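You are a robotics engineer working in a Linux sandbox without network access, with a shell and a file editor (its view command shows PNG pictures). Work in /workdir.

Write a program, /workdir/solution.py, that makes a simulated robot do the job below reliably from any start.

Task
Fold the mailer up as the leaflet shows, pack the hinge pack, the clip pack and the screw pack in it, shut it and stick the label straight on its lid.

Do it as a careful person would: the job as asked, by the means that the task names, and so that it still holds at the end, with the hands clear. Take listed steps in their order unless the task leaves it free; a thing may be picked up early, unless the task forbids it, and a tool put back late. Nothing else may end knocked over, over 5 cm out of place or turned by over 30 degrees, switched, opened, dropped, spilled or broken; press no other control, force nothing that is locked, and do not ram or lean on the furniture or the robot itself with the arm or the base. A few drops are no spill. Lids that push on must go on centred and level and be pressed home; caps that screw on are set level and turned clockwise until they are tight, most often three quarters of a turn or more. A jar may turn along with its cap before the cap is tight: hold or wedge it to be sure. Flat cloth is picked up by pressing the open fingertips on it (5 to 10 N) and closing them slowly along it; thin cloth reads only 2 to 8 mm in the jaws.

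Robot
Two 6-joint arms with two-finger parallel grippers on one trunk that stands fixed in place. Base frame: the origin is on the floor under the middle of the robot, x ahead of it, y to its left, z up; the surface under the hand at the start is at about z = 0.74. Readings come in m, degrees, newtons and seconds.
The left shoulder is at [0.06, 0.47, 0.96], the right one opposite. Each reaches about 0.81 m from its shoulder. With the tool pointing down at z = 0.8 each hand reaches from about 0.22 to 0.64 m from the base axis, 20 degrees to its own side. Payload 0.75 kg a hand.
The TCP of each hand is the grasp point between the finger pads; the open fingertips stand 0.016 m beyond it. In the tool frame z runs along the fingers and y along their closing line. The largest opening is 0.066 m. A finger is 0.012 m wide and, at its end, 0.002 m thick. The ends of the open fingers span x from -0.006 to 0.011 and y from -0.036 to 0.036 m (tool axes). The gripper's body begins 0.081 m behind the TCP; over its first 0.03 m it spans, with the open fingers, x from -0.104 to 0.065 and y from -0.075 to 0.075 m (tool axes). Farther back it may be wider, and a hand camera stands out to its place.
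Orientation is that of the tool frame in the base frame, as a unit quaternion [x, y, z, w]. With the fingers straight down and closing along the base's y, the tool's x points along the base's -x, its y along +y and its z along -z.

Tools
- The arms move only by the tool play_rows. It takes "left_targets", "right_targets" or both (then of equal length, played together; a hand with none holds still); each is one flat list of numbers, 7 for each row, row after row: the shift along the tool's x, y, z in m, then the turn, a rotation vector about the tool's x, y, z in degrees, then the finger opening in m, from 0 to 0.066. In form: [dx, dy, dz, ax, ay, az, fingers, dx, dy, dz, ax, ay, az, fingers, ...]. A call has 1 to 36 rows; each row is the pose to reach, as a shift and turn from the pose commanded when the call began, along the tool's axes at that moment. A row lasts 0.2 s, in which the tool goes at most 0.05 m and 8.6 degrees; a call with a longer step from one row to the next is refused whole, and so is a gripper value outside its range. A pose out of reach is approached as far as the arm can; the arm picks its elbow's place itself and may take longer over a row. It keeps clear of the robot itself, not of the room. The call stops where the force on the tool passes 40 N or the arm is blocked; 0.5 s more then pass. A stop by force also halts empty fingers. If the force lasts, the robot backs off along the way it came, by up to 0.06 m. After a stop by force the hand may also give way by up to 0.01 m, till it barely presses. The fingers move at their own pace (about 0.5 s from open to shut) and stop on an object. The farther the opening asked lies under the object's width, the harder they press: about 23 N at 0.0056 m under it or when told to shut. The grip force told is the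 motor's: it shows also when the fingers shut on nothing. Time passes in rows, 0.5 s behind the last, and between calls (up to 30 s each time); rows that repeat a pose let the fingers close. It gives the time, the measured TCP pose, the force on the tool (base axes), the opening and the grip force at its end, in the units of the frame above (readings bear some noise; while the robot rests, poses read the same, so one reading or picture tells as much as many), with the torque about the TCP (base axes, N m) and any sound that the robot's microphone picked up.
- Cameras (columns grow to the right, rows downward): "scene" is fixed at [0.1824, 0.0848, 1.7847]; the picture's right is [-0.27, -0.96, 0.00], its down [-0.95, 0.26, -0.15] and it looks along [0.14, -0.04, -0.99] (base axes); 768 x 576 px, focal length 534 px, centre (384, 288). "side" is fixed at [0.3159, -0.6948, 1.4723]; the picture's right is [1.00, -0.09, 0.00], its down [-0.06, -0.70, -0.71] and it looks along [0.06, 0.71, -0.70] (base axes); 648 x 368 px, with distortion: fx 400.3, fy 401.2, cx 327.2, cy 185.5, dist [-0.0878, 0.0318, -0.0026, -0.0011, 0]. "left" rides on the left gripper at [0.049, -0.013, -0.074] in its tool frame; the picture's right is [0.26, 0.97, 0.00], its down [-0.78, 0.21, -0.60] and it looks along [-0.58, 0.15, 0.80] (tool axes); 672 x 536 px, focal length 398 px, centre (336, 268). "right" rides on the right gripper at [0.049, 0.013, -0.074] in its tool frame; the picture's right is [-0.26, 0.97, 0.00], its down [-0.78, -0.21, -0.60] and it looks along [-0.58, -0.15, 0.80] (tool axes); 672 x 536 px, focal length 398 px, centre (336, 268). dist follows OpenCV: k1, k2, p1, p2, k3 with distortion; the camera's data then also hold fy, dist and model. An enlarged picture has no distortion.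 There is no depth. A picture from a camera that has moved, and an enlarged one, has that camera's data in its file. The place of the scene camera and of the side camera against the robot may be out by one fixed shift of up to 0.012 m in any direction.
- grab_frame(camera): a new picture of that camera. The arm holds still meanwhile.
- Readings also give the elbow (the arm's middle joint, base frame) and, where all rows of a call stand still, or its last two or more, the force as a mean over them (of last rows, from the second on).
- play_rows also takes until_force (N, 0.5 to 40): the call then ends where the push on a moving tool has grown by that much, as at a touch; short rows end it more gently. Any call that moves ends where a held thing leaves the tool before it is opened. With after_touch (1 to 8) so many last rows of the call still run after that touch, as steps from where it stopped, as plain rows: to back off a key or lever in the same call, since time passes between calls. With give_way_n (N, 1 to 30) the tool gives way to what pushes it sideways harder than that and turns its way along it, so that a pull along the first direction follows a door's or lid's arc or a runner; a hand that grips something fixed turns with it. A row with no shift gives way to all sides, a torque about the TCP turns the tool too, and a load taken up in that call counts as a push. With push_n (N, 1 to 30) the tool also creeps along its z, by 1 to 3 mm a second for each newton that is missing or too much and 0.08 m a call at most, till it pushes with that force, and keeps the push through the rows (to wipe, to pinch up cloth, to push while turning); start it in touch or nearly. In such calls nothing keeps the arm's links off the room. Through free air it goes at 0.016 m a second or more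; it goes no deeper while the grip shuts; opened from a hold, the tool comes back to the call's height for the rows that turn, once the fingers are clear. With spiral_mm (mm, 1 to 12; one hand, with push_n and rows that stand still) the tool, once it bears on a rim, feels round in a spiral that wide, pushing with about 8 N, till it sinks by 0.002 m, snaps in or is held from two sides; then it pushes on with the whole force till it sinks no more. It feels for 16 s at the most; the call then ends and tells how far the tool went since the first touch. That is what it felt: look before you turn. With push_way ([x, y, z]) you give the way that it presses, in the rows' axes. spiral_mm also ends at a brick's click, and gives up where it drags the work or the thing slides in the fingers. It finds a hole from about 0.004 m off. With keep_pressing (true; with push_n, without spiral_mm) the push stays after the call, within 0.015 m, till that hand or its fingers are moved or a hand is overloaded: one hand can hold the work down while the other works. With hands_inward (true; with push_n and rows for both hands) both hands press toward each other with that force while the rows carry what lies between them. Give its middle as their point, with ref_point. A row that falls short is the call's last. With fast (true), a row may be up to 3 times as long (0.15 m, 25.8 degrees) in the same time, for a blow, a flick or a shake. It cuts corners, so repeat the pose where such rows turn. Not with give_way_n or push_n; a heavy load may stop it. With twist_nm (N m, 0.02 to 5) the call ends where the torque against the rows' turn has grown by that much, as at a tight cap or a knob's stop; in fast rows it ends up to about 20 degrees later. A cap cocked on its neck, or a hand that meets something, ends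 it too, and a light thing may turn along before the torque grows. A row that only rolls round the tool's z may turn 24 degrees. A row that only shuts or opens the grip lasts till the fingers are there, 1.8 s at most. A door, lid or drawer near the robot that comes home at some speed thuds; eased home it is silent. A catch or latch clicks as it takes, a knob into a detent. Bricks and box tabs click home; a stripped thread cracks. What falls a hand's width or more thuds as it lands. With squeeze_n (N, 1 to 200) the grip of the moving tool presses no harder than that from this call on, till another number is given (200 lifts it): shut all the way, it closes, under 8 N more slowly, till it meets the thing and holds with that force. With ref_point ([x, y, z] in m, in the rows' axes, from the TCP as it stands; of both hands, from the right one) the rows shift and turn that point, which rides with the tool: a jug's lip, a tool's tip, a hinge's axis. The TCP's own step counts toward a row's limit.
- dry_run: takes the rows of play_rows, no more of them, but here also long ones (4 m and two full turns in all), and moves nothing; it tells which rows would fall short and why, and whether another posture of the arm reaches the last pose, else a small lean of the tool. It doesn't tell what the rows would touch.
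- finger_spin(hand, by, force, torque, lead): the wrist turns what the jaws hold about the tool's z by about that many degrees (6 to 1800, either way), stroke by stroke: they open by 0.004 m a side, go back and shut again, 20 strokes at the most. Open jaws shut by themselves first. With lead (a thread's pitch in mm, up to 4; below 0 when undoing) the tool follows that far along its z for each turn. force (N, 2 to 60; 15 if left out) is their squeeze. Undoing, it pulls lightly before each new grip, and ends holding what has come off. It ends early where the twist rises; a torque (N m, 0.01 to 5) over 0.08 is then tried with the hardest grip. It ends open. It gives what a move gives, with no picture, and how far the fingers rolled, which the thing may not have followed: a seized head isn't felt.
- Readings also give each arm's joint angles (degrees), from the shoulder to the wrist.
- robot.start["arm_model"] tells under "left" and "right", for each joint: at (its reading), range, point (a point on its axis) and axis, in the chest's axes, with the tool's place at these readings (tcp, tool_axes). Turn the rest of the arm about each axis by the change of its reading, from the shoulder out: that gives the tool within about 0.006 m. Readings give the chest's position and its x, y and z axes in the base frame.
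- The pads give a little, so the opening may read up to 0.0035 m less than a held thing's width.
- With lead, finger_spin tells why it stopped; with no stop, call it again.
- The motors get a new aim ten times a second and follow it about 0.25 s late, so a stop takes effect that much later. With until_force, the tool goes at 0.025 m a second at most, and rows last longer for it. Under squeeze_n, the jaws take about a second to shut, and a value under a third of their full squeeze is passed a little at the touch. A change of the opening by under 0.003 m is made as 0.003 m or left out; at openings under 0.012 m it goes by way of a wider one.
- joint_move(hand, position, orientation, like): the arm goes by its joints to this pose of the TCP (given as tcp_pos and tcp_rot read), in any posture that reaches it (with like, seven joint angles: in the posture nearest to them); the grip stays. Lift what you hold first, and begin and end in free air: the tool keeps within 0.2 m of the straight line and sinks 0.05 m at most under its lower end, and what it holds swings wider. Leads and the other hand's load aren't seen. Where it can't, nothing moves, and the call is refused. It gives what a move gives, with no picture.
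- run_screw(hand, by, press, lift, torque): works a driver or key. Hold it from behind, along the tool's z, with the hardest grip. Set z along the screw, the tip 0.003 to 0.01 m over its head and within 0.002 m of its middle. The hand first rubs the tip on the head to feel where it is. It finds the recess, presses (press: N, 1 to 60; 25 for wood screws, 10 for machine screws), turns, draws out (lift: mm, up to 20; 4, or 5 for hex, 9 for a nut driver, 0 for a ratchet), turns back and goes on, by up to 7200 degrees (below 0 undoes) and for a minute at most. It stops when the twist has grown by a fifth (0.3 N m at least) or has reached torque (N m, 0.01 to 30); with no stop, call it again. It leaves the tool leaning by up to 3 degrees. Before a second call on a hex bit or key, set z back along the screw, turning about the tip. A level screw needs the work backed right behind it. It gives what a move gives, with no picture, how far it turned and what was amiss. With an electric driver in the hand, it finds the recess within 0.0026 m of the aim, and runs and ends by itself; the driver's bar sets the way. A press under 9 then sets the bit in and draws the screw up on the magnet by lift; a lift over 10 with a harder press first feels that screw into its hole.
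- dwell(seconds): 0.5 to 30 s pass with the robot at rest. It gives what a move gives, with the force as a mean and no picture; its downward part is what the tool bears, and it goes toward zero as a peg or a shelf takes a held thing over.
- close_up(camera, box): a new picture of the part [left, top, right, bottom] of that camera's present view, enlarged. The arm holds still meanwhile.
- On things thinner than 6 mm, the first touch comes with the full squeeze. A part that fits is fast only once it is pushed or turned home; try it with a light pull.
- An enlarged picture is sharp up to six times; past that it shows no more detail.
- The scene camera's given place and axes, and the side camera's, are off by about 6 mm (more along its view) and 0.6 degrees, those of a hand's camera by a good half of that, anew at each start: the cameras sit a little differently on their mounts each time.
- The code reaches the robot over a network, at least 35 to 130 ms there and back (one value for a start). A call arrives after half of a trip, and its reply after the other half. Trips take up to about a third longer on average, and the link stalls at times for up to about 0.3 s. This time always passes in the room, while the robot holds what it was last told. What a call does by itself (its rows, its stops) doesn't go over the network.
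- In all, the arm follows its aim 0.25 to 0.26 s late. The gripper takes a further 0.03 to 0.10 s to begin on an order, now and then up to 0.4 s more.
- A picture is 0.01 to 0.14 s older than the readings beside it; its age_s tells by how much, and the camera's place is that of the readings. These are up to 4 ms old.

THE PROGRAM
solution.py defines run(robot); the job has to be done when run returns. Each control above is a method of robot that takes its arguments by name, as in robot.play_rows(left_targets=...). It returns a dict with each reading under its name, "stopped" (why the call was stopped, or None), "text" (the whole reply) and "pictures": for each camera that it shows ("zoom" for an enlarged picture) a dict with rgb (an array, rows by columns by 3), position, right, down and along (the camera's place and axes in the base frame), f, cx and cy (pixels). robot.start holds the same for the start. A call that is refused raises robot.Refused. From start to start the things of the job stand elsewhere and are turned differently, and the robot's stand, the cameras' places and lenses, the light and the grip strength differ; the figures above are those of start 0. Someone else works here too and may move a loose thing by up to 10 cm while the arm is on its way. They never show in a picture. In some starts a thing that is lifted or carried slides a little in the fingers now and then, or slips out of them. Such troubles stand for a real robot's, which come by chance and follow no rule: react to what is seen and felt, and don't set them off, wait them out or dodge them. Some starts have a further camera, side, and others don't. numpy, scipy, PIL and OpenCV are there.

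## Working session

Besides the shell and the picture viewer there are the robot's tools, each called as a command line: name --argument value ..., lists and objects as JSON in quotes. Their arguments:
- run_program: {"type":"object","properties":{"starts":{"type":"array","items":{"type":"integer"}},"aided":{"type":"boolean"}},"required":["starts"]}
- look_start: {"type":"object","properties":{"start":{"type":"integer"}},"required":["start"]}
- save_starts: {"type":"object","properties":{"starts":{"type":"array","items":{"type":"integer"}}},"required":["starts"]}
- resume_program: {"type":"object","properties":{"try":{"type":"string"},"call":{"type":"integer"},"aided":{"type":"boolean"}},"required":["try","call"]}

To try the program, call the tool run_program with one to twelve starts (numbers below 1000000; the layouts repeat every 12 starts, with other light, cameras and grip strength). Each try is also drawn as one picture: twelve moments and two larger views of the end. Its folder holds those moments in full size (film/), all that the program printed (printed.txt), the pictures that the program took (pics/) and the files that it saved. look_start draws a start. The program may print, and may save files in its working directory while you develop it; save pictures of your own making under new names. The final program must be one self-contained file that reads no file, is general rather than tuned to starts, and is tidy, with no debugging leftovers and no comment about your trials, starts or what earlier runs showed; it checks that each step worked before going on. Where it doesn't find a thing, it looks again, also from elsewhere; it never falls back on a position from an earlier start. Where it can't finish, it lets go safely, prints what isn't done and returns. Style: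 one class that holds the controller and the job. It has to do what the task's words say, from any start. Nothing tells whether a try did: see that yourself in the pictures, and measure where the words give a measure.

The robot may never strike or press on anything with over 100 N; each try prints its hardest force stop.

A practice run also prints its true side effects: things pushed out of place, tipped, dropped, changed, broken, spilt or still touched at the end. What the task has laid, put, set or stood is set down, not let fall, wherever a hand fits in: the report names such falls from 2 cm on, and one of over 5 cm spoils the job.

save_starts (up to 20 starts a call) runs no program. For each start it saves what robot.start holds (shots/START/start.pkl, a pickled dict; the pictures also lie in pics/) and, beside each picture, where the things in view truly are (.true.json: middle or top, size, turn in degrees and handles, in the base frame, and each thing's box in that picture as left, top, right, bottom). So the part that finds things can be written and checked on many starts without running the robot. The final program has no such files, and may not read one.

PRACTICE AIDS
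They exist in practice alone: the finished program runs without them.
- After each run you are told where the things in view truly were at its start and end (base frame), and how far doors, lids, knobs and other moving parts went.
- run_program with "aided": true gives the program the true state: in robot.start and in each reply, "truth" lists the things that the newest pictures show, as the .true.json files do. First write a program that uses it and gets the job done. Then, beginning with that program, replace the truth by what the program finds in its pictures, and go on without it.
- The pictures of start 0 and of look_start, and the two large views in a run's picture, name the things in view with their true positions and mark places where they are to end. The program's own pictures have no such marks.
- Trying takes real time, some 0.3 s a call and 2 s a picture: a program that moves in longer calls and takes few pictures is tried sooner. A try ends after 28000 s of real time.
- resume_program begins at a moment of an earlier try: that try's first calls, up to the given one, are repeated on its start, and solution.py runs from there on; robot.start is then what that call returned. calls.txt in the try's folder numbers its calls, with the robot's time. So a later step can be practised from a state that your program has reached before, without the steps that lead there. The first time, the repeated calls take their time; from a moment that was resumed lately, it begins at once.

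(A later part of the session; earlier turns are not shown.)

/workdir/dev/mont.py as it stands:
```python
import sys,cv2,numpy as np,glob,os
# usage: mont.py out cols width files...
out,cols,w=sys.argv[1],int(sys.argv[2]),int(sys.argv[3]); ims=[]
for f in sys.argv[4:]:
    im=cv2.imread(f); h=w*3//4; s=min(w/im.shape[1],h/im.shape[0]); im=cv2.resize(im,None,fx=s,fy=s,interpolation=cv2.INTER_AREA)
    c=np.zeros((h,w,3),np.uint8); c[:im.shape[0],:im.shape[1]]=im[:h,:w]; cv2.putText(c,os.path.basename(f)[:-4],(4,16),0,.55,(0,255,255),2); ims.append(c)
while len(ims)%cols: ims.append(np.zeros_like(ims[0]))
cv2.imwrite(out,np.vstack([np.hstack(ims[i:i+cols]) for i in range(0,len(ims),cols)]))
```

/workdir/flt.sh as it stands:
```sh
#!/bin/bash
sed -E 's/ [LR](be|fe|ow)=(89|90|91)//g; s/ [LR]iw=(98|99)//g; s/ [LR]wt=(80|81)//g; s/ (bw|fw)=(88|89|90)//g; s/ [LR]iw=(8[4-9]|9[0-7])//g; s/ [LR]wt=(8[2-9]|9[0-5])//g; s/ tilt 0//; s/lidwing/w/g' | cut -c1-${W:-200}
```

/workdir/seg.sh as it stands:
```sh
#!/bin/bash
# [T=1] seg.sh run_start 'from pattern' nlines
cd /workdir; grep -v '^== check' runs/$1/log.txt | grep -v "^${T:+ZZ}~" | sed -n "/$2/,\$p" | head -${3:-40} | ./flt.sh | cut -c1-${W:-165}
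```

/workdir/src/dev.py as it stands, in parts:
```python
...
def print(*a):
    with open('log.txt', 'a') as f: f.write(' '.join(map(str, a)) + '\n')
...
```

View /workdir/tmp/a.png

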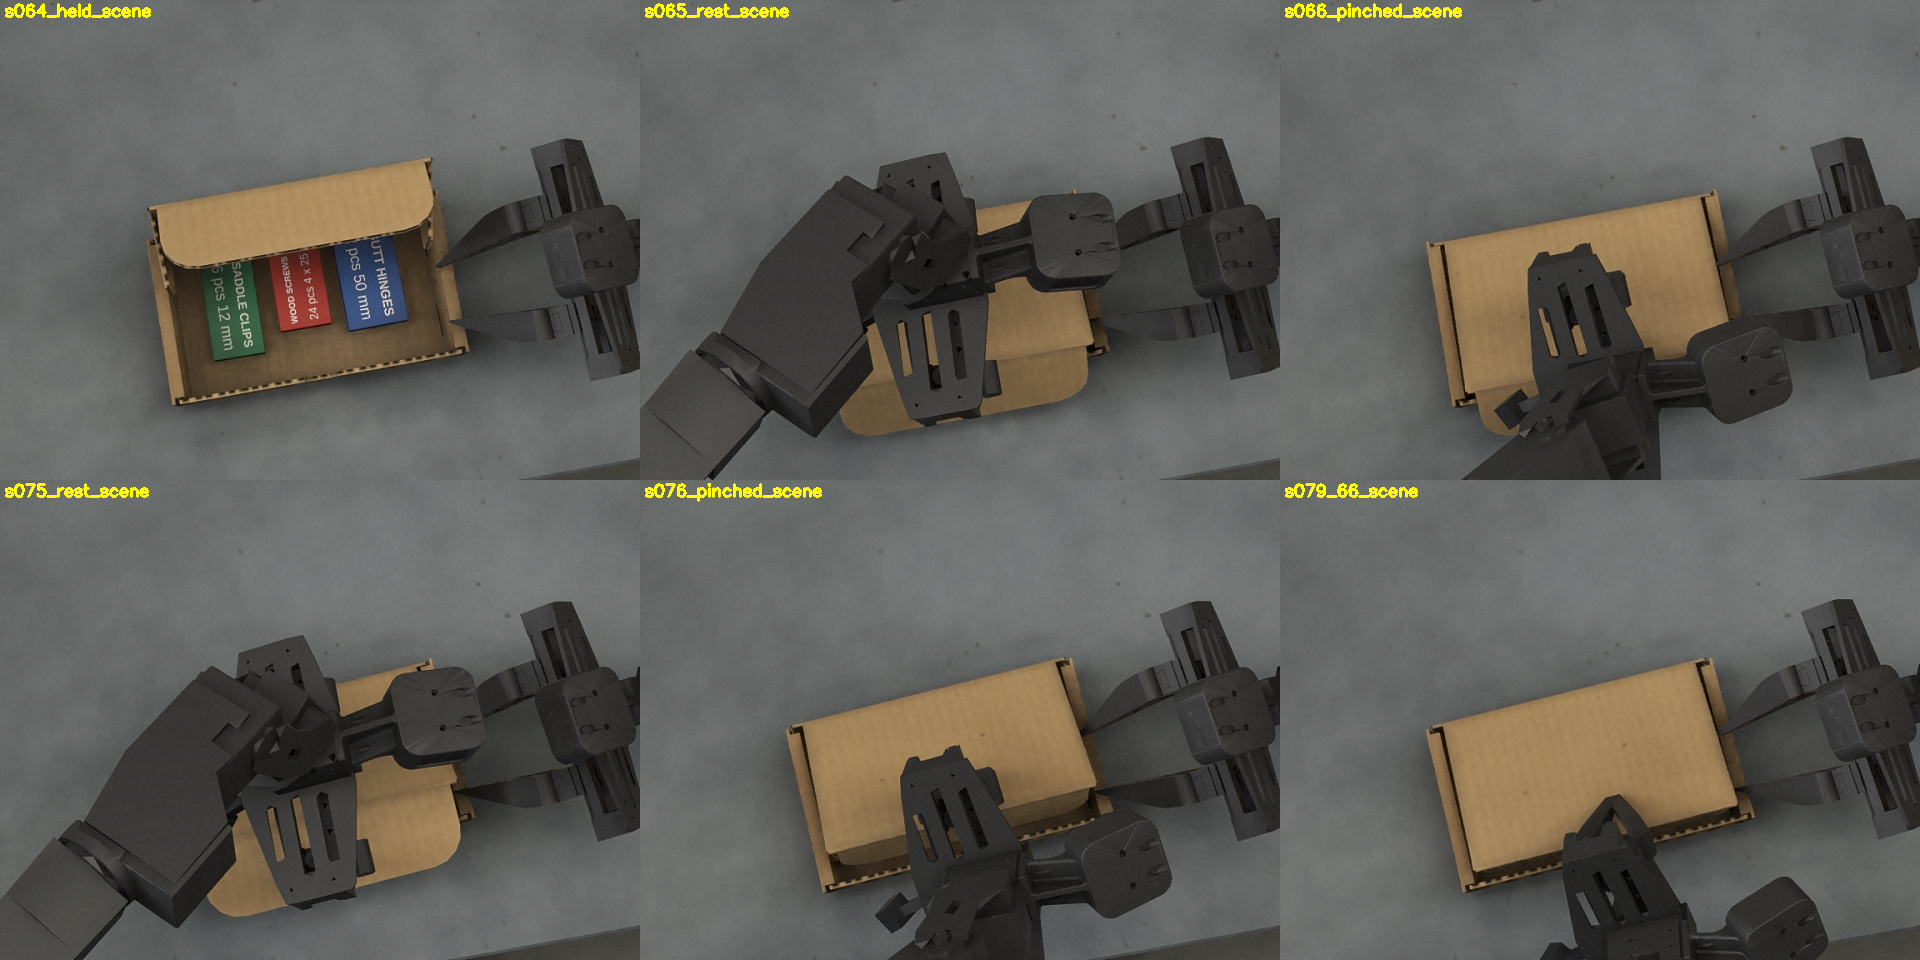

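```bash
cd /workdir && W=150 ./seg.sh 094_start7 '===== the tuck flap' 90; echo; W=150 ./seg.sh 094_start9 '===== the tuck flap' 90
```

```text
===== the tuck flap 0 589 905.5
  #55 held box [1. 4. 2.] 1 
  #56 clamped box [1. 4. 1.] 1  Lw=7 lid=-1 tuckflap=-1
  #57 tuck box [2. 6. 1.] 0  Lw=7 lid=1 tuckflap=112
  #58 look box [1. 5. 1.] 1  Lw=7 tuckflap=65
     fit 0.944 [378.1  36.5] -88.6 front=90 back=89
  #59 look box [1. 4. 1.] 1  Lw=7 lid=1 tuckflap=65
     fit 0.783 [378.6  36.9] -88.6 front=90(89) back=91(90) tuck=60(65)
===== the left wing 0 621 949.1
  #60 held box [1. 5. 1.] 1  Lw=7
  more -3.0 -0.8
  more -2.3 -1.4
  more -1.6 -1.8
held t=987.3 l p=[-54.5  43.8 108.7] err=[-0.3  0.6  1.3] rot=[0.1 0.1 0.3] op=0.0
  #61  box [1. 5. 1.] 1  Lw=155 lid=-5 tuckflap=65
  #62 look box [ 1. -4.  1.] 1  Lw=91 tuckflap=65
     fit 0.896 [387.3  37.1] -88.5 front=81 back=92 wingL=95(91)
===== the right wing 0 642 1003.2
  #63 held box [ 1. -4.  1.] 1 
  more -14.8 -3.6
  more -11.2 -6.2
TEXT 652 1029.6 the left wrist leant on something, up to 5 N
  more -10.7 -8.8
TEXT 653 1030.7 the left wrist leant on something, up to 5 N
  more -9.2 -11.0
TEXT 654 1031.7 the left wrist leant on something, up to 6 N
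  more 10.9 -8.4
held t=1042.3 r p=[ 46.   26.3 102.8] err=[ -8.2 -14.5  -4.3] rot=[ 0.7 -2.   3.2] op=0.0
  #64  box [-34.  -7.   1.] -17  bw=91 lid=10 Rw=30 tuckflap=47
  #65 look box [-9. -1.  1.] 0  Lw=91 lid=1 tuckflap=52
     fit 0.531 [377.  61.] -105.2 front=84(90) back=92 wingR=80
  #66 look box [-0. -2.  1.] 0  Lw=91 lid=1 tuckflap=52
     fit 0.905 [380.2  69.3] -105.4 front=83(90) back=95 wingR=28
===== the right wing 1 667 1058.6
  #67 look box [ 1. -5.  2.] 0  Lw=91 Rw=25 tuckflap=52
     fit 0.911 [375.5  38.8] -88.5 front=81 back=95
  #68 held box [ 1. -5.  1.] 0  bw=91
  more -4.7 -1.0
  more -3.9 -1.8
  more -2.0 -2.2
held t=1123.4 r p=[ 53.5  37.5 106.1] err=[-0.4  1.1 -0.3] rot=[-0.   0.1 -0.3] op=0.0
  #69  box [ 1. -4.  1.] 0  lid=-5 Rw=159 tuckflap=52
  #70 look box [ 1. -5.  1.] 0  Lw=91 Rw=93 tuckflap=52
     fit 0.902 [377.   39.1] -88.4 front=80 back=92 wingR=80(93)
===== shutting the lid 0 701 1139.5
  #71 held box [ 3. -6.  1.] 0  lid=-1 Rw=93 tuckflap=52
STOP 711 stopped in row 19 (left hand): the force on the tool passed its limit at 44 N (the readings are from after the stop); the commanded pose is n
Trouble with shutting the lid: stopped in row 19 (left hand): the force on the tool passed its limit at 44 N (the readings are from after the stop); t
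  #72 look box [ 1. -5.  2.] 0  Lw=91 lid=28 Rw=94 tuckflap=52
     fit 0.826 [371.3  37.9] -86.2 front=80 back=101 lid=67(28)
  #73 look box [ 1. -3.  2.] 0  bw=91 Lw=91 lid=28 tuckflap=52
     fit 0.758 [369.3  38. ] -86.3 front=83(90) back=98(91) lid=20(28)
===== shutting the lid 1 722 1172.8
  #74 held box [ 2. -6.  2.] 1  bw=91 Lw=91 lid=28 Rw=100
  #75 rest box [ 2. -6.  2.] 1  Lw=91 lid=48 Rw=106 tuckflap=62
  #76 pinched box [ 4. -5.  1.] 0  Lw=91 lid=58 Rw=110 tuckflap=116
  #77 54 box [ 4. -5.  1.] 0  Lw=91 lid=63 Rw=115 tuckflap=117
STOP 750 stopped in row 1 (left hand): the held thing left the tool; the commanded pose is now the measured one
STOP 751 stopped in row 2 (left hand): the held thing left the tool; the commanded pose is now the measured one
  #78 61 box [5. 0. 1.] -2  Lw=91 lid=66 Rw=131 tuckflap=116
  #79 66 box [5. 0. 1.] -2  Lw=91 lid=66 Rw=131 tuckflap=120
  #80 70 box [5. 0. 2.] -2  lid=67 Rw=132 Rwt=96 tuckflap=117
  #81 shut box [6. 0. 2.] -2  Lw=91 lid=71 Rw=138 Rwt=96 tuckflap=100
  #82 look box [1. 4. 2.] 0  Lw=91 lid=42 Rw=93 tuckflap=70
     fit 0.925 [366.5  41.6] -84.4 front=90 back=91 lid=14(42)
===== shutting the lid 2 771 1241.4
  #83 look box [0. 5. 1.] 0  Lw=91 Rw=93 tuckflap=70
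     fit 0.899 [370.3  38. ] -85.1 front=90 back=91
  #84 held box [0. 5. 1.] 0  lid=42 Rw=96 tuckflap=70
  #85 rest box [1. 5. 2.] 0  Lw=91 lid=45 Rw=97 tuckflap=70
  #86 pinched box [1. 5. 1.] 0  Lw=91 lid=56 Rw=100 tuckflap=117
  #87 54 box [1. 5. 1.] 0  Lw=91 lid=62 Rw=102 tuckflap=117
  #88 61 box [1. 5. 1.] 0  Lw=91 lid=69 Rw=104 tuckflap=116
  #89 66 box [1. 5. 1.] 0  lid=72 Rw=108 tuckflap=116
  #90 70 box [1. 5. 1.] 0  lid=72 Rw=110 tuckflap=112
  #91 shut box [1. 5. 1.] 0  Lw=91 lid=80 Rw=99 tuckflap=97
  #92 look box [1. 4. 2.] 0  Lw=91 lid=79
     fit 0.942 [370.7  37.8] -85.2 front=90 back=91 lid=35(79)
===== shutting the lid 3 831 1331.0
  #93 held box [1. 4. 1.] 0  lid=79 Rw=93 tuckflap=98
  #94 rest box [1. 4. 1.] 0  Lw=91 lid=79 Rw=93 tuckflap=98
  #95 pinched box [1. 4. 1.] 0  lid=78 Rw=93 tuckflap=98
  #96 54 box [1. 4. 1.] 0  lid=78 Rw=93 tuckflap=98
  #97 61 box [1. 4. 1.] 0  lid=80 Rw=93 tuckflap=98
  #98 66 box [1. 4. 1.] 0  lid=80 Rw=94 tuckflap=97
  #99 70 box [1. 4. 1.] 0  lid=80 Rw=94 tuckflap=97
Trouble with shutting the lid: a hand fell short of its way
  #100 look box [1. 4. 1.] 0  Lw=91 lid=78
     fit 0.912 [348.9  42.9] -73.5 front=90 back=92 lid=13(78)
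NOT DONE shutting the lid 4 tries did not do it

===== the tuck flap 0 616 969.9
  #52 held box [4. 4. 1.] 0 
  #53 clamped box [4. 4. 2.] 0  Lw=7 lid=-3 tuckflap=2
  #54 tuck box [4. 4. 1.] 0  Lw=7 lid=-1 tuckflap=114
  #55 look box [3. 4. 1.] 0  Lw=7 lid=-1 tuckflap=66
     fit 0.946 [379.4  43.3] -90.2 front=90 back=88
  #56 look box [2. 4. 1.] 0  Lw=7 lid=-1 tuckflap=66
     fit 0.742 [379.1  41.8] -90.3 front=90(89) back=88(89) tuck=66(66)
===== the left wing 0 645 1012.0
  #57 held box [3. 4. 1.] 0  Lw=7
  more -1.7 -0.5
  more -2.1 -1.2
held t=1048.1 l p=[-55.7  47.8 107.7] err=[-1.5  0.7 -0. ] rot=[-0.   0.4  0.2] op=0.6
  #58  box [3. 4. 1.] 0  Lw=162 lid=-5 tuckflap=66
  #59 look box [4. 3. 1.] 0  Lw=95 lid=-1 tuckflap=66
     fit 0.993 [379.6  43.7] -90.2 front=90 back=88 wingL=98(95)
===== the right wing 0 664 1064.5
  #60 held box [4. 3. 1.] 0 
  more -14.7 -3.6
  more -12.7 -6.7
  more -10.8 -9.4
TEXT 675 1093.1 the left wrist leant on something, up to 5 N
  more -10.2 -11.9
TEXT 676 1094.4 the left wrist leant on something, up to 7 N
  more 16.5 -7.9
held t=1105.3 r p=[41.9 26.1 99.8] err=[-12.3 -21.3  -8. ] rot=[ 0.6 -2.   4. ] op=0.0
  #61  box [-36.  -6.   1.] -21  bw=91 lid=8 Rw=27 tuckflap=52
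  #62 look box [-15.   1.   1.] -6  Lw=95 lid=3 tuckflap=52
     fit 0.199 [367.2  61.3] -104.8 front=91(90) back=94 wingR=62
  #63 look box [2. 5. 1.] 0  Lw=95 lid=3 tuckflap=52
     fit 0.951 [368.2  79.6] -110.5 front=90(90) back=91 wingR=28
===== the right wing 1 689 1121.8
  #64 look box [4. 4. 1.] -1  Lw=95 Rw=25 tuckflap=52
     fit 0.965 [373.   39.1] -89.4 front=90 back=91
  #65 held box [4. 4. 1.] -1 
  more -2.0 -0.5
  more -2.5 -1.0
held t=1186.0 r p=[ 54.6  46.3 105.9] err=[ 0.7  2.  -1.5] rot=[-0.1 -0.5 -0.4] op=0.0
  #66  box [3. 4. 1.] -1  lid=-3 Rw=165 tuckflap=52
  #67 look box [4. 4. 1.] -1  Lw=95 Rw=98 tuckflap=52
     fit 0.99 [373.1  38.9] -89.4 front=90 back=90 wingR=100(98)
===== shutting the lid 0 721 1202.5
  #68 held box [5. 3. 2.] 0  lid=1 Rw=98 tuckflap=53
  #69 rest box [5. 3. 2.] 0  Lw=95 lid=46 Rw=101 tuckflap=59
  #70 pinched box [5. 3. 2.] 0  Lw=95 lid=52 Rw=103 tuckflap=116
  #71 54 box [5. 3. 1.] 0  Lw=95 lid=61 Rw=108 tuckflap=116
  #72 61 box [5. 3. 1.] 0  Lw=95 lid=67 Rw=116 tuckflap=116
  #73 66 box [5. 3. 1.] 0  Lw=95 lid=70 Rw=124 tuckflap=112
  #74 70 box [5. 3. 2.] 0  Lw=95 lid=71 Rw=127 tuckflap=108
  #75 shut box [5. 3. 2.] 0  Lw=95 lid=75 Rw=138 tuckflap=100
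  #76 look box [3. 4. 1.] -1  Lw=95 lid=45 Rw=98 tuckflap=69
     fit 0.988 [371.7  38.3] -88.2 front=89 back=90 lid=16(45)
===== shutting the lid 1 769 1270.1
  #77 held box [3. 4. 1.] -1  lid=45 Rw=98 tuckflap=69
  #78 rest box [3. 4. 1.] -1  Lw=95 lid=75 Rw=100 tuckflap=68
  #79 pinched box [3. 4. 1.] 0  bw=91 lid=75 Rw=100 tuckflap=68
  #80 54 box [3. 4. 1.] 0  bw=91 lid=77 Rw=98 tuckflap=68
  #81 61 box [3. 4. 1.] 0  bw=91 lid=79 Rw=98 tuckflap=68
  #82 66 box [3. 4. 1.] 0  bw=91 lid=79 Rw=98 tuckflap=68
  #83 70 box [3. 4. 1.] 0  bw=91 lid=80 Rw=99 tuckflap=68
  #84 shut box [ 0. -6.  2.] 5  bw=91 lid=81 Rw=109 tuckflap=68
  #85 look box [4. 4. 2.] 0  Lw=95 lid=50 tuckflap=68
     fit 0.981 [359.4  42.2] -81.6 front=82 back=91 lid=15(50)
===== shutting the lid 2 814 1335.0
  #86 look box [4. 1. 1.] -1  Lw=95 lid=48 tuckflap=68
     fit 0.84 [371.6  41.4] -84.3 front=80 back=94
  #87 look box [4. 1. 1.] 0  Lw=95 Rw=98 tuckflap=68
     fit 0.822 [372.2  37.9] -84.9 front=80 back=93
  #88 look box [4. 3. 1.] 0  Lw=95 Rw=98 tuckflap=68
     fit 0.975 [370.6  35.7] -85.1 front=89 back=91
  #89 held box [4. 3. 1.] 0  bw=91 lid=44 Rw=98 tuckflap=68
  #90 rest box [4. 3. 1.] 0  Lw=95 lid=75 Rw=100 tuckflap=68
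  #91 pinched box [4. 3. 1.] 0  bw=91 lid=75 Rw=100 tuckflap=68
  #92 54 box [4. 3. 1.] 0  bw=91 lid=76 Rw=98 tuckflap=68
  #93 61 box [4. 3. 1.] 0  bw=91 lid=79 Rw=98 tuckflap=68
  #94 66 box [4. 3. 1.] 0  bw=91 lid=79 Rw=98 tuckflap=68
  #95 70 box [4. 3. 1.] 0  bw=91 lid=80 Rw=99 tuckflap=68
  #96 shut box [ 0. -8.  2.] 6  bw=91 lid=82 Rw=111 tuckflap=68
  #97 look box [5. 3. 2.] 0  Lw=95 lid=50 tuckflap=68
     fit 0.966 [359.3  39. ] -78.6 front=80 back=92 lid=33(50)
===== shutting the lid 3 897 1469.0
  #98 look box [ 5. -3.  1.] 0  Lw=95 Rw=98 tuckflap=68
     fit 0.803 [366.6  36.7] -79.6 front=77 back=97
  #99 look box [4. 3. 1.] 0  Lw=95 Rw=98 tuckflap=68
     fit 0.985 [367.4  34.2] -82.7 front=90 back=91
  #100 look box [4. 3. 1.] 0  Lw=95 Rw=98 tuckflap=68
     fit 0.985 [371.1  34.6] -81.9 front=91 back=91
  #101 look box [5. 4. 1.] 0  Lw=95 Rw=95 tuckflap=68
     fit 0.981 [374.8  35. ] -81.0 front=91 back=90
  #102 held box [5. 2. 1.] 0  lid=41 Rw=101 tuckflap=68
```

```bash
cd /workdir && T=1 W=200 ./seg.sh 094_start9 '===== the right wing 0' 24;  T=1 W=200 ./seg.sh 094_start9 '===== the right wing 1' 32 | tail -18; python3 dev/mont.py tmp/a.png 3 640 runs/094_start9/s060_held_scene.png runs/094_start9/s061__scene.png runs/094_start9/s066__scene.png runs/094_start9/s068_held_right.png runs/094_start7/s071_held_right.png runs/094_start10/s064_held_right.png
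```

```text
===== the right wing 0 664 1064.5
~ 666 t=1076.1 l p=[ -1.3 -64.3  13.1] e=[-1.3  0.7  0.1] F=[0. 0. 0.] op=56
~ 667 t=1078.3 l p=[ -1.9 -65.7   1.5] e=[-1.9  0.3 -1.5] F=[  0.   0. -22.] op=55
  #60 held box [4. 3. 1.] 0 
~ 671 t=1083.9 l p=[ -2.1 -65.9   1.5] e=[-2.1  0.1 -1.5] F=[  0.   0. -22.] op=56 | r p=[119.4  77.4 106.1] e=[-1.2 -0.8 -0.6] F=[0. 0. 0.] op=0
~ 672 t=1090.0 l p=[ -1.9 -66.1   1.6] e=[-1.9 -0.1 -1.4] F=[  0.3  -1.4 -22. ] op=56 | r p=[ 73.9  70.3 108.8] e=[19.6 22.9  1.1] F=[-0.3  1.8 -0.1] op=0
  more -14.7 -3.6
~ 673 t=1091.1 l p=[ -3.2 -64.8   1.3] e=[-3.2  1.2 -1.7] F=[ -0.7   1.3 -22. ] op=55 | r p=[ 72.2  67.5 106.2] e=[18.  20.1 -1.5] F=[ 0.9 -1.6  0.1] op=0
  more -12.7 -6.7
~ 674 t=1092.1 l p=[ -4.8 -63.7   0.9] e=[-4.8  2.3 -2.1] F=[ -1.6   3.6 -22. ] op=54 | r p=[ 71.2  65.  104.4] e=[17.  17.6 -3.3] F=[ 2.  -4.6  0.1] op=0
  more -10.8 -9.4
TEXT 675 1093.1 the left wrist leant on something, up to 5 N
~ 675 t=1093.1 l p=[ -6.4 -62.7   0.7] e=[-6.4  3.3 -2.3] F=[ -2.3   5.6 -22. ] op=54 | r p=[ 70.7  64.2 104.1] e=[16.5 16.8 -3.7] F=[ 2.9 -7.1  0.2] op=0
  more -10.2 -11.9
TEXT 676 1094.4 the left wrist leant on something, up to 7 N
~ 676 t=1094.4 l p=[ -7.8 -59.3   0.7] e=[-7.8  6.7 -2.3] F=[ -3.    7.5 -22. ] op=57 | r p=[42.1 25.2 99.8] e=[-12.2 -22.2  -8. ] F=[ 3.8 -9.4  0.3] op=0
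  more 16.5 -7.9
~ 677 t=1095.6 l p=[ -7.7 -59.4   0.6] e=[-7.7  6.6 -2.4] F=[ -1.9   4.5 -22. ] op=56 | r p=[42.  25.7 99.8] e=[-12.2 -21.7  -8. ] F=[ 2.4 -5.6  0.2] op=0
held t=1105.3 r p=[41.9 26.1 99.8] err=[-12.3 -21.3  -8. ] rot=[ 0.6 -2.   4. ] op=0.0
  #61  box [-36.  -6.   1.] -21  bw=91 lid=8 Rw=27 tuckflap=52
~ 681 t=1108.7 l p=[ -6.3 -59.8   1.4] e=[-6.3  6.2 -1.6] F=[  0.   0. -22.] op=56 | r p=[ 91.6  22.5 107.6] e=[ 0.1 -0.4 -0.9] F=[0. 0. 0.] op=0
~ 682 t=1110.1 l p=[ -6.2 -59.8   1.4] e=[-6.2  6.2 -1.6] F=[  0.   0. -22.] op=56 | r p=[156.6  24.2 136.2] e=[0.2 1.3 1.4] F=[0. 0. 0.] op=0
~ 683 t=1113.4 l p=[ -0.3 -62.7  83.5] e=[-0.3 -0.7 -1.5] F=[0. 0. 0.] op=56
  #62 look box [-15.   1.   1.] -6  Lw=95 lid=3 tuckflap=52
  #65 held box [4. 4. 1.] -1 
~ 709 t=1168.8 l p=[ -1.9 -67.2   1.7] e=[-1.9 -1.2 -1.3] F=[  0.   0. -22.] op=56 | r p=[125.9  53.6 106.8] e=[-0.5 -1.9 -0.7] F=[0. 0. 0.] op=0
~ 710 t=1174.3 l p=[ -1.3 -67.4   1.8] e=[-1.3 -1.4 -1.2] F=[  0.2  -1.4 -22. ] op=56 | r p=[ 58.   47.7 106.1] e=[ 4.1  3.5 -1.3] F=[-0.3  1.8  0. ] op=0
  more -2.0 -0.5
~ 711 t=1175.3 l p=[ -1.4 -67.3   1.9] e=[-1.4 -1.3 -1.1] F=[  0.1  -1.1 -22. ] op=56 | r p=[ 57.2  48.  105.9] e=[ 3.3  3.7 -1.6] F=[-0.1  1.4  0. ] op=0
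  more -2.5 -1.0
~ 712 t=1176.4 l p=[ -1.5 -67.3   1.9] e=[-1.5 -1.3 -1.1] F=[ -0.   -0.7 -22. ] op=56 | r p=[ 56.   46.4 105.4] e=[ 2.1  2.1 -2. ] F=[0.1 0.8 0. ] op=0
held t=1186.0 r p=[ 54.6  46.3 105.9] err=[ 0.7  2.  -1.5] rot=[-0.1 -0.5 -0.4] op=0.0
  #66  box [3. 4. 1.] -1  lid=-3 Rw=165 tuckflap=52
~ 716 t=1189.3 l p=[ -1.7 -67.    1.6] e=[-1.7 -1.  -1.4] F=[  0.  -0. -22.] op=56 | r p=[ 91.7  18.8 106.8] e=[ 1.4  0.4 -0.4] F=[0. 0. 0.] op=0
~ 717 t=1190.9 l p=[ -1.7 -67.    1.6] e=[-1.7 -1.  -1.4] F=[  0.  -0. -22.] op=56 | r p=[155.1  19.5 133.9] e=[-0.1  1.9  0.5] F=[0. 0. 0.] op=0
~ 718 t=1194.2 l p=[  1.8 -63.1  84.1] e=[ 1.8 -1.1 -0.9] F=[0. 0. 0.] op=56
  #67 look box [4. 4. 1.] -1  Lw=95 Rw=98 tuckflap=52
     fit 0.99 [373.1  38.9] -89.4 front=90 back=90 wingR=100(98)
===== shutting the lid 0 721 1202.5
~ 723 t=1209.2 r p=[ 91.5 -14.4  67.1] e=[ 0.5 -0.4 -1.9] F=[0. 0. 0.] op=36
~ 724 t=1210.0 r p=[ 90.6 -14.5  68.4] e=[-0.4 -0.5 -0.6] F=[0. 0. 0.] op=36
~ 725 t=1210.8 r p=[ 90.2 -13.6  69.3] e=[-0.8  0.4  0.3] F=[0. 0. 0.] op=36
```

View /workdir/tmp/a.png

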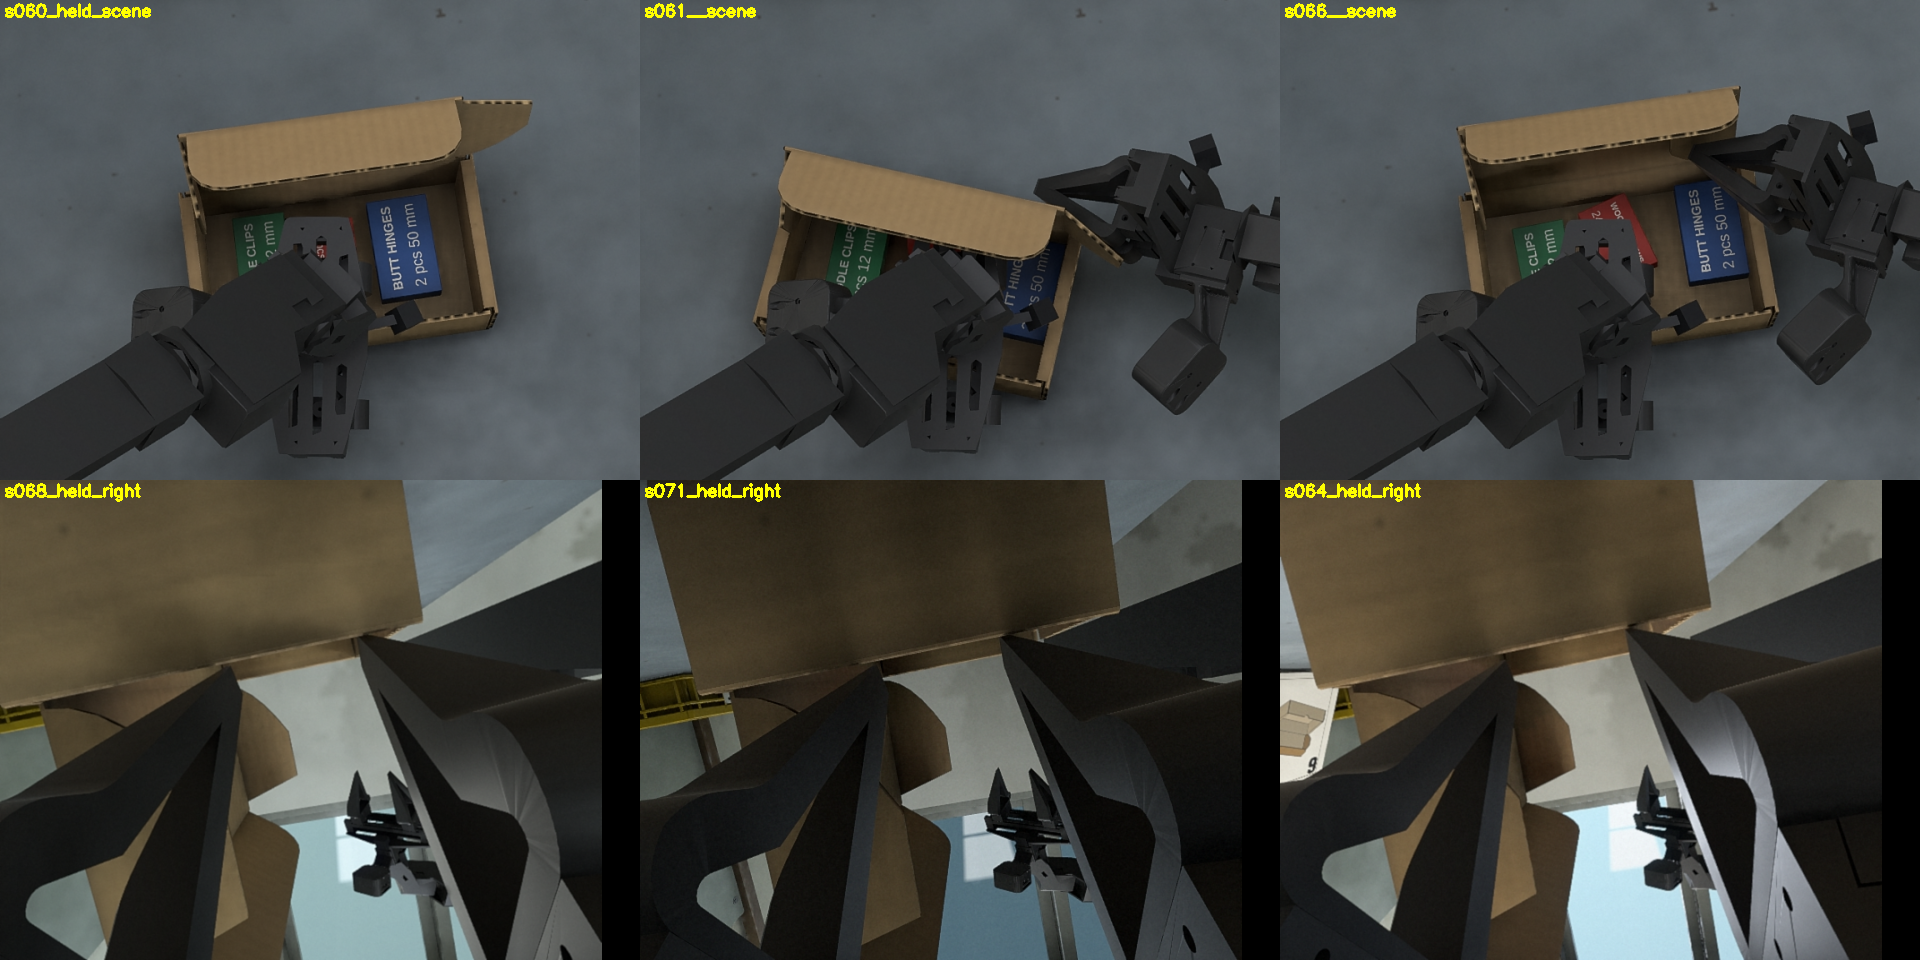

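```bash
cd /workdir && python3 - <<'E'
import cv2,numpy as np
o=[]
for f in ['094_start9/s068_held_scene.png','094_start7/s084_held_scene.png','094_start10/s064_held_scene.png']:
    im=cv2.imread('runs/'+f); h,w=im.shape[:2]; print(h,w)
    c=im[int(.38*h):int(.8*h),int(.58*w):int(.88*w)]; o.append(cv2.resize(c,(640,672),interpolation=cv2.INTER_CUBIC))
cv2.imwrite('tmp/a.png',np.hstack(o))
E
W=150 ./seg.sh 094_start6 '===== shutting the lid 0' 42
```

```text
576 768
576 768
576 768
===== shutting the lid 0 673 1059.1
  #63 held box [ 4. -1.  2.] 2  lid=-1 Rw=97 tuckflap=65
  #64 rest box [ 3. -4.  2.] 3  Lw=92 lid=44 Rw=101 tuckflap=65
  #65 pinched box [ 3. -3.  1.] 3  Lw=92 lid=56 Rw=105 tuckflap=110
  #66 54 box [ 3. -3.  1.] 3  Lw=92 lid=63 Rw=110 tuckflap=112
  #67 61 box [ 3. -3.  1.] 3  Lw=92 lid=68 Rw=118 tuckflap=111
  #68 66 box [ 3. -3.  1.] 3  Lw=92 lid=72 Rw=129 tuckflap=111
  #69 70 box [ 3. -3.  1.] 3  Lw=92 lid=72 Rw=130 tuckflap=106
  #70 shut box [ 3. -3.  1.] 3  Lw=92 lid=76 Rw=140 tuckflap=99
  #71 look box [0. 0. 1.] 0  Lw=92 lid=46 Rw=97 tuckflap=66
     fit 0.957 [373.7  39.1] -83.7 front=88 back=90 lid=46(46)
  #72 look box [-0.  0.  1.] 0  Lw=92 lid=46 tuckflap=66
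     fit 0.897 [373.6  38.6] -83.8 front=91(90) back=90(90) lid=46(46)
===== shutting the lid 1 722 1125.2
  #73 look box [1. 1. 2.] -1  Lw=92 Rw=97 tuckflap=66
     fit 0.981 [373.8  36. ] -85.5 front=92 back=89
  #74 held box [1. 1. 1.] -1  lid=41 Rw=97 tuckflap=66
  #75 rest box [1. 1. 1.] -1  Lw=92 lid=45 Rw=97 tuckflap=66
  #76 pinched box [1. 1. 1.] -1  Lw=92 lid=56 Rw=101 tuckflap=115
  #77 54 box [1. 1. 1.] -1  Lw=92 lid=63 Rw=105 tuckflap=113
  #78 61 box [1. 1. 1.] -1  Lw=92 lid=69 Rw=116 tuckflap=116
  #79 66 box [1. 1. 1.] -1  Lw=92 lid=72 Rw=124 tuckflap=116
  #80 70 box [1. 1. 1.] -1  Lw=92 lid=73 Rw=132 tuckflap=112
  #81 shut box [1. 1. 2.] -1  Lw=92 lid=77 Rw=151 Rwt=96 tuckflap=98
  #82 look box [0. 0. 2.] 0  Lw=92 Rw=97 tuckflap=68
     fit 0.983 [372.6  36.1] -84.2 front=91 back=90 lid=46
  #83 look box [-0.  0.  2.] 0  Lw=92 lid=46 tuckflap=68
     fit 0.899 [372.9  35.8] -84.3 front=91(89) back=90(90) lid=46(46)
===== shutting the lid 2 780 1198.4
  #84 look box [0. 1. 1.] 0  Lw=92 Rw=97 tuckflap=68
     fit 0.973 [373.4  36.4] -84.0 front=90 back=90
  #85 look box [0. 1. 1.] 0  Lw=92 Rw=95 tuckflap=68
     fit 0.916 [379.1  35.4] -82.6 front=91 back=90
  #86 look box [1. 0. 1.] 0  Lw=92 Rw=95 tuckflap=68
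     fit 0.924 [379.4  34.2] -82.7 front=91 back=90
  #87 look box [1. 1. 1.] 0  Lw=92 Rw=95 tuckflap=68
     fit 0.914 [378.1  33. ] -82.3 front=91 back=90
  #88 held box [1. 1. 1.] 0  lid=37 Rw=95 tuckflap=68
  #89 rest box [1. 1. 1.] 0  Lw=92 lid=45 Rw=95 tuckflap=68
  #90 pinched box [1. 1. 1.] 0  Lw=92 lid=56 Rw=95 tuckflap=118
  #91 54 box [1. 1. 1.] 0  Lw=92 lid=62 Rw=95 tuckflap=119
  #92 61 box [1. 1. 1.] 0  Lw=92 lid=69 Rw=97 tuckflap=119
```

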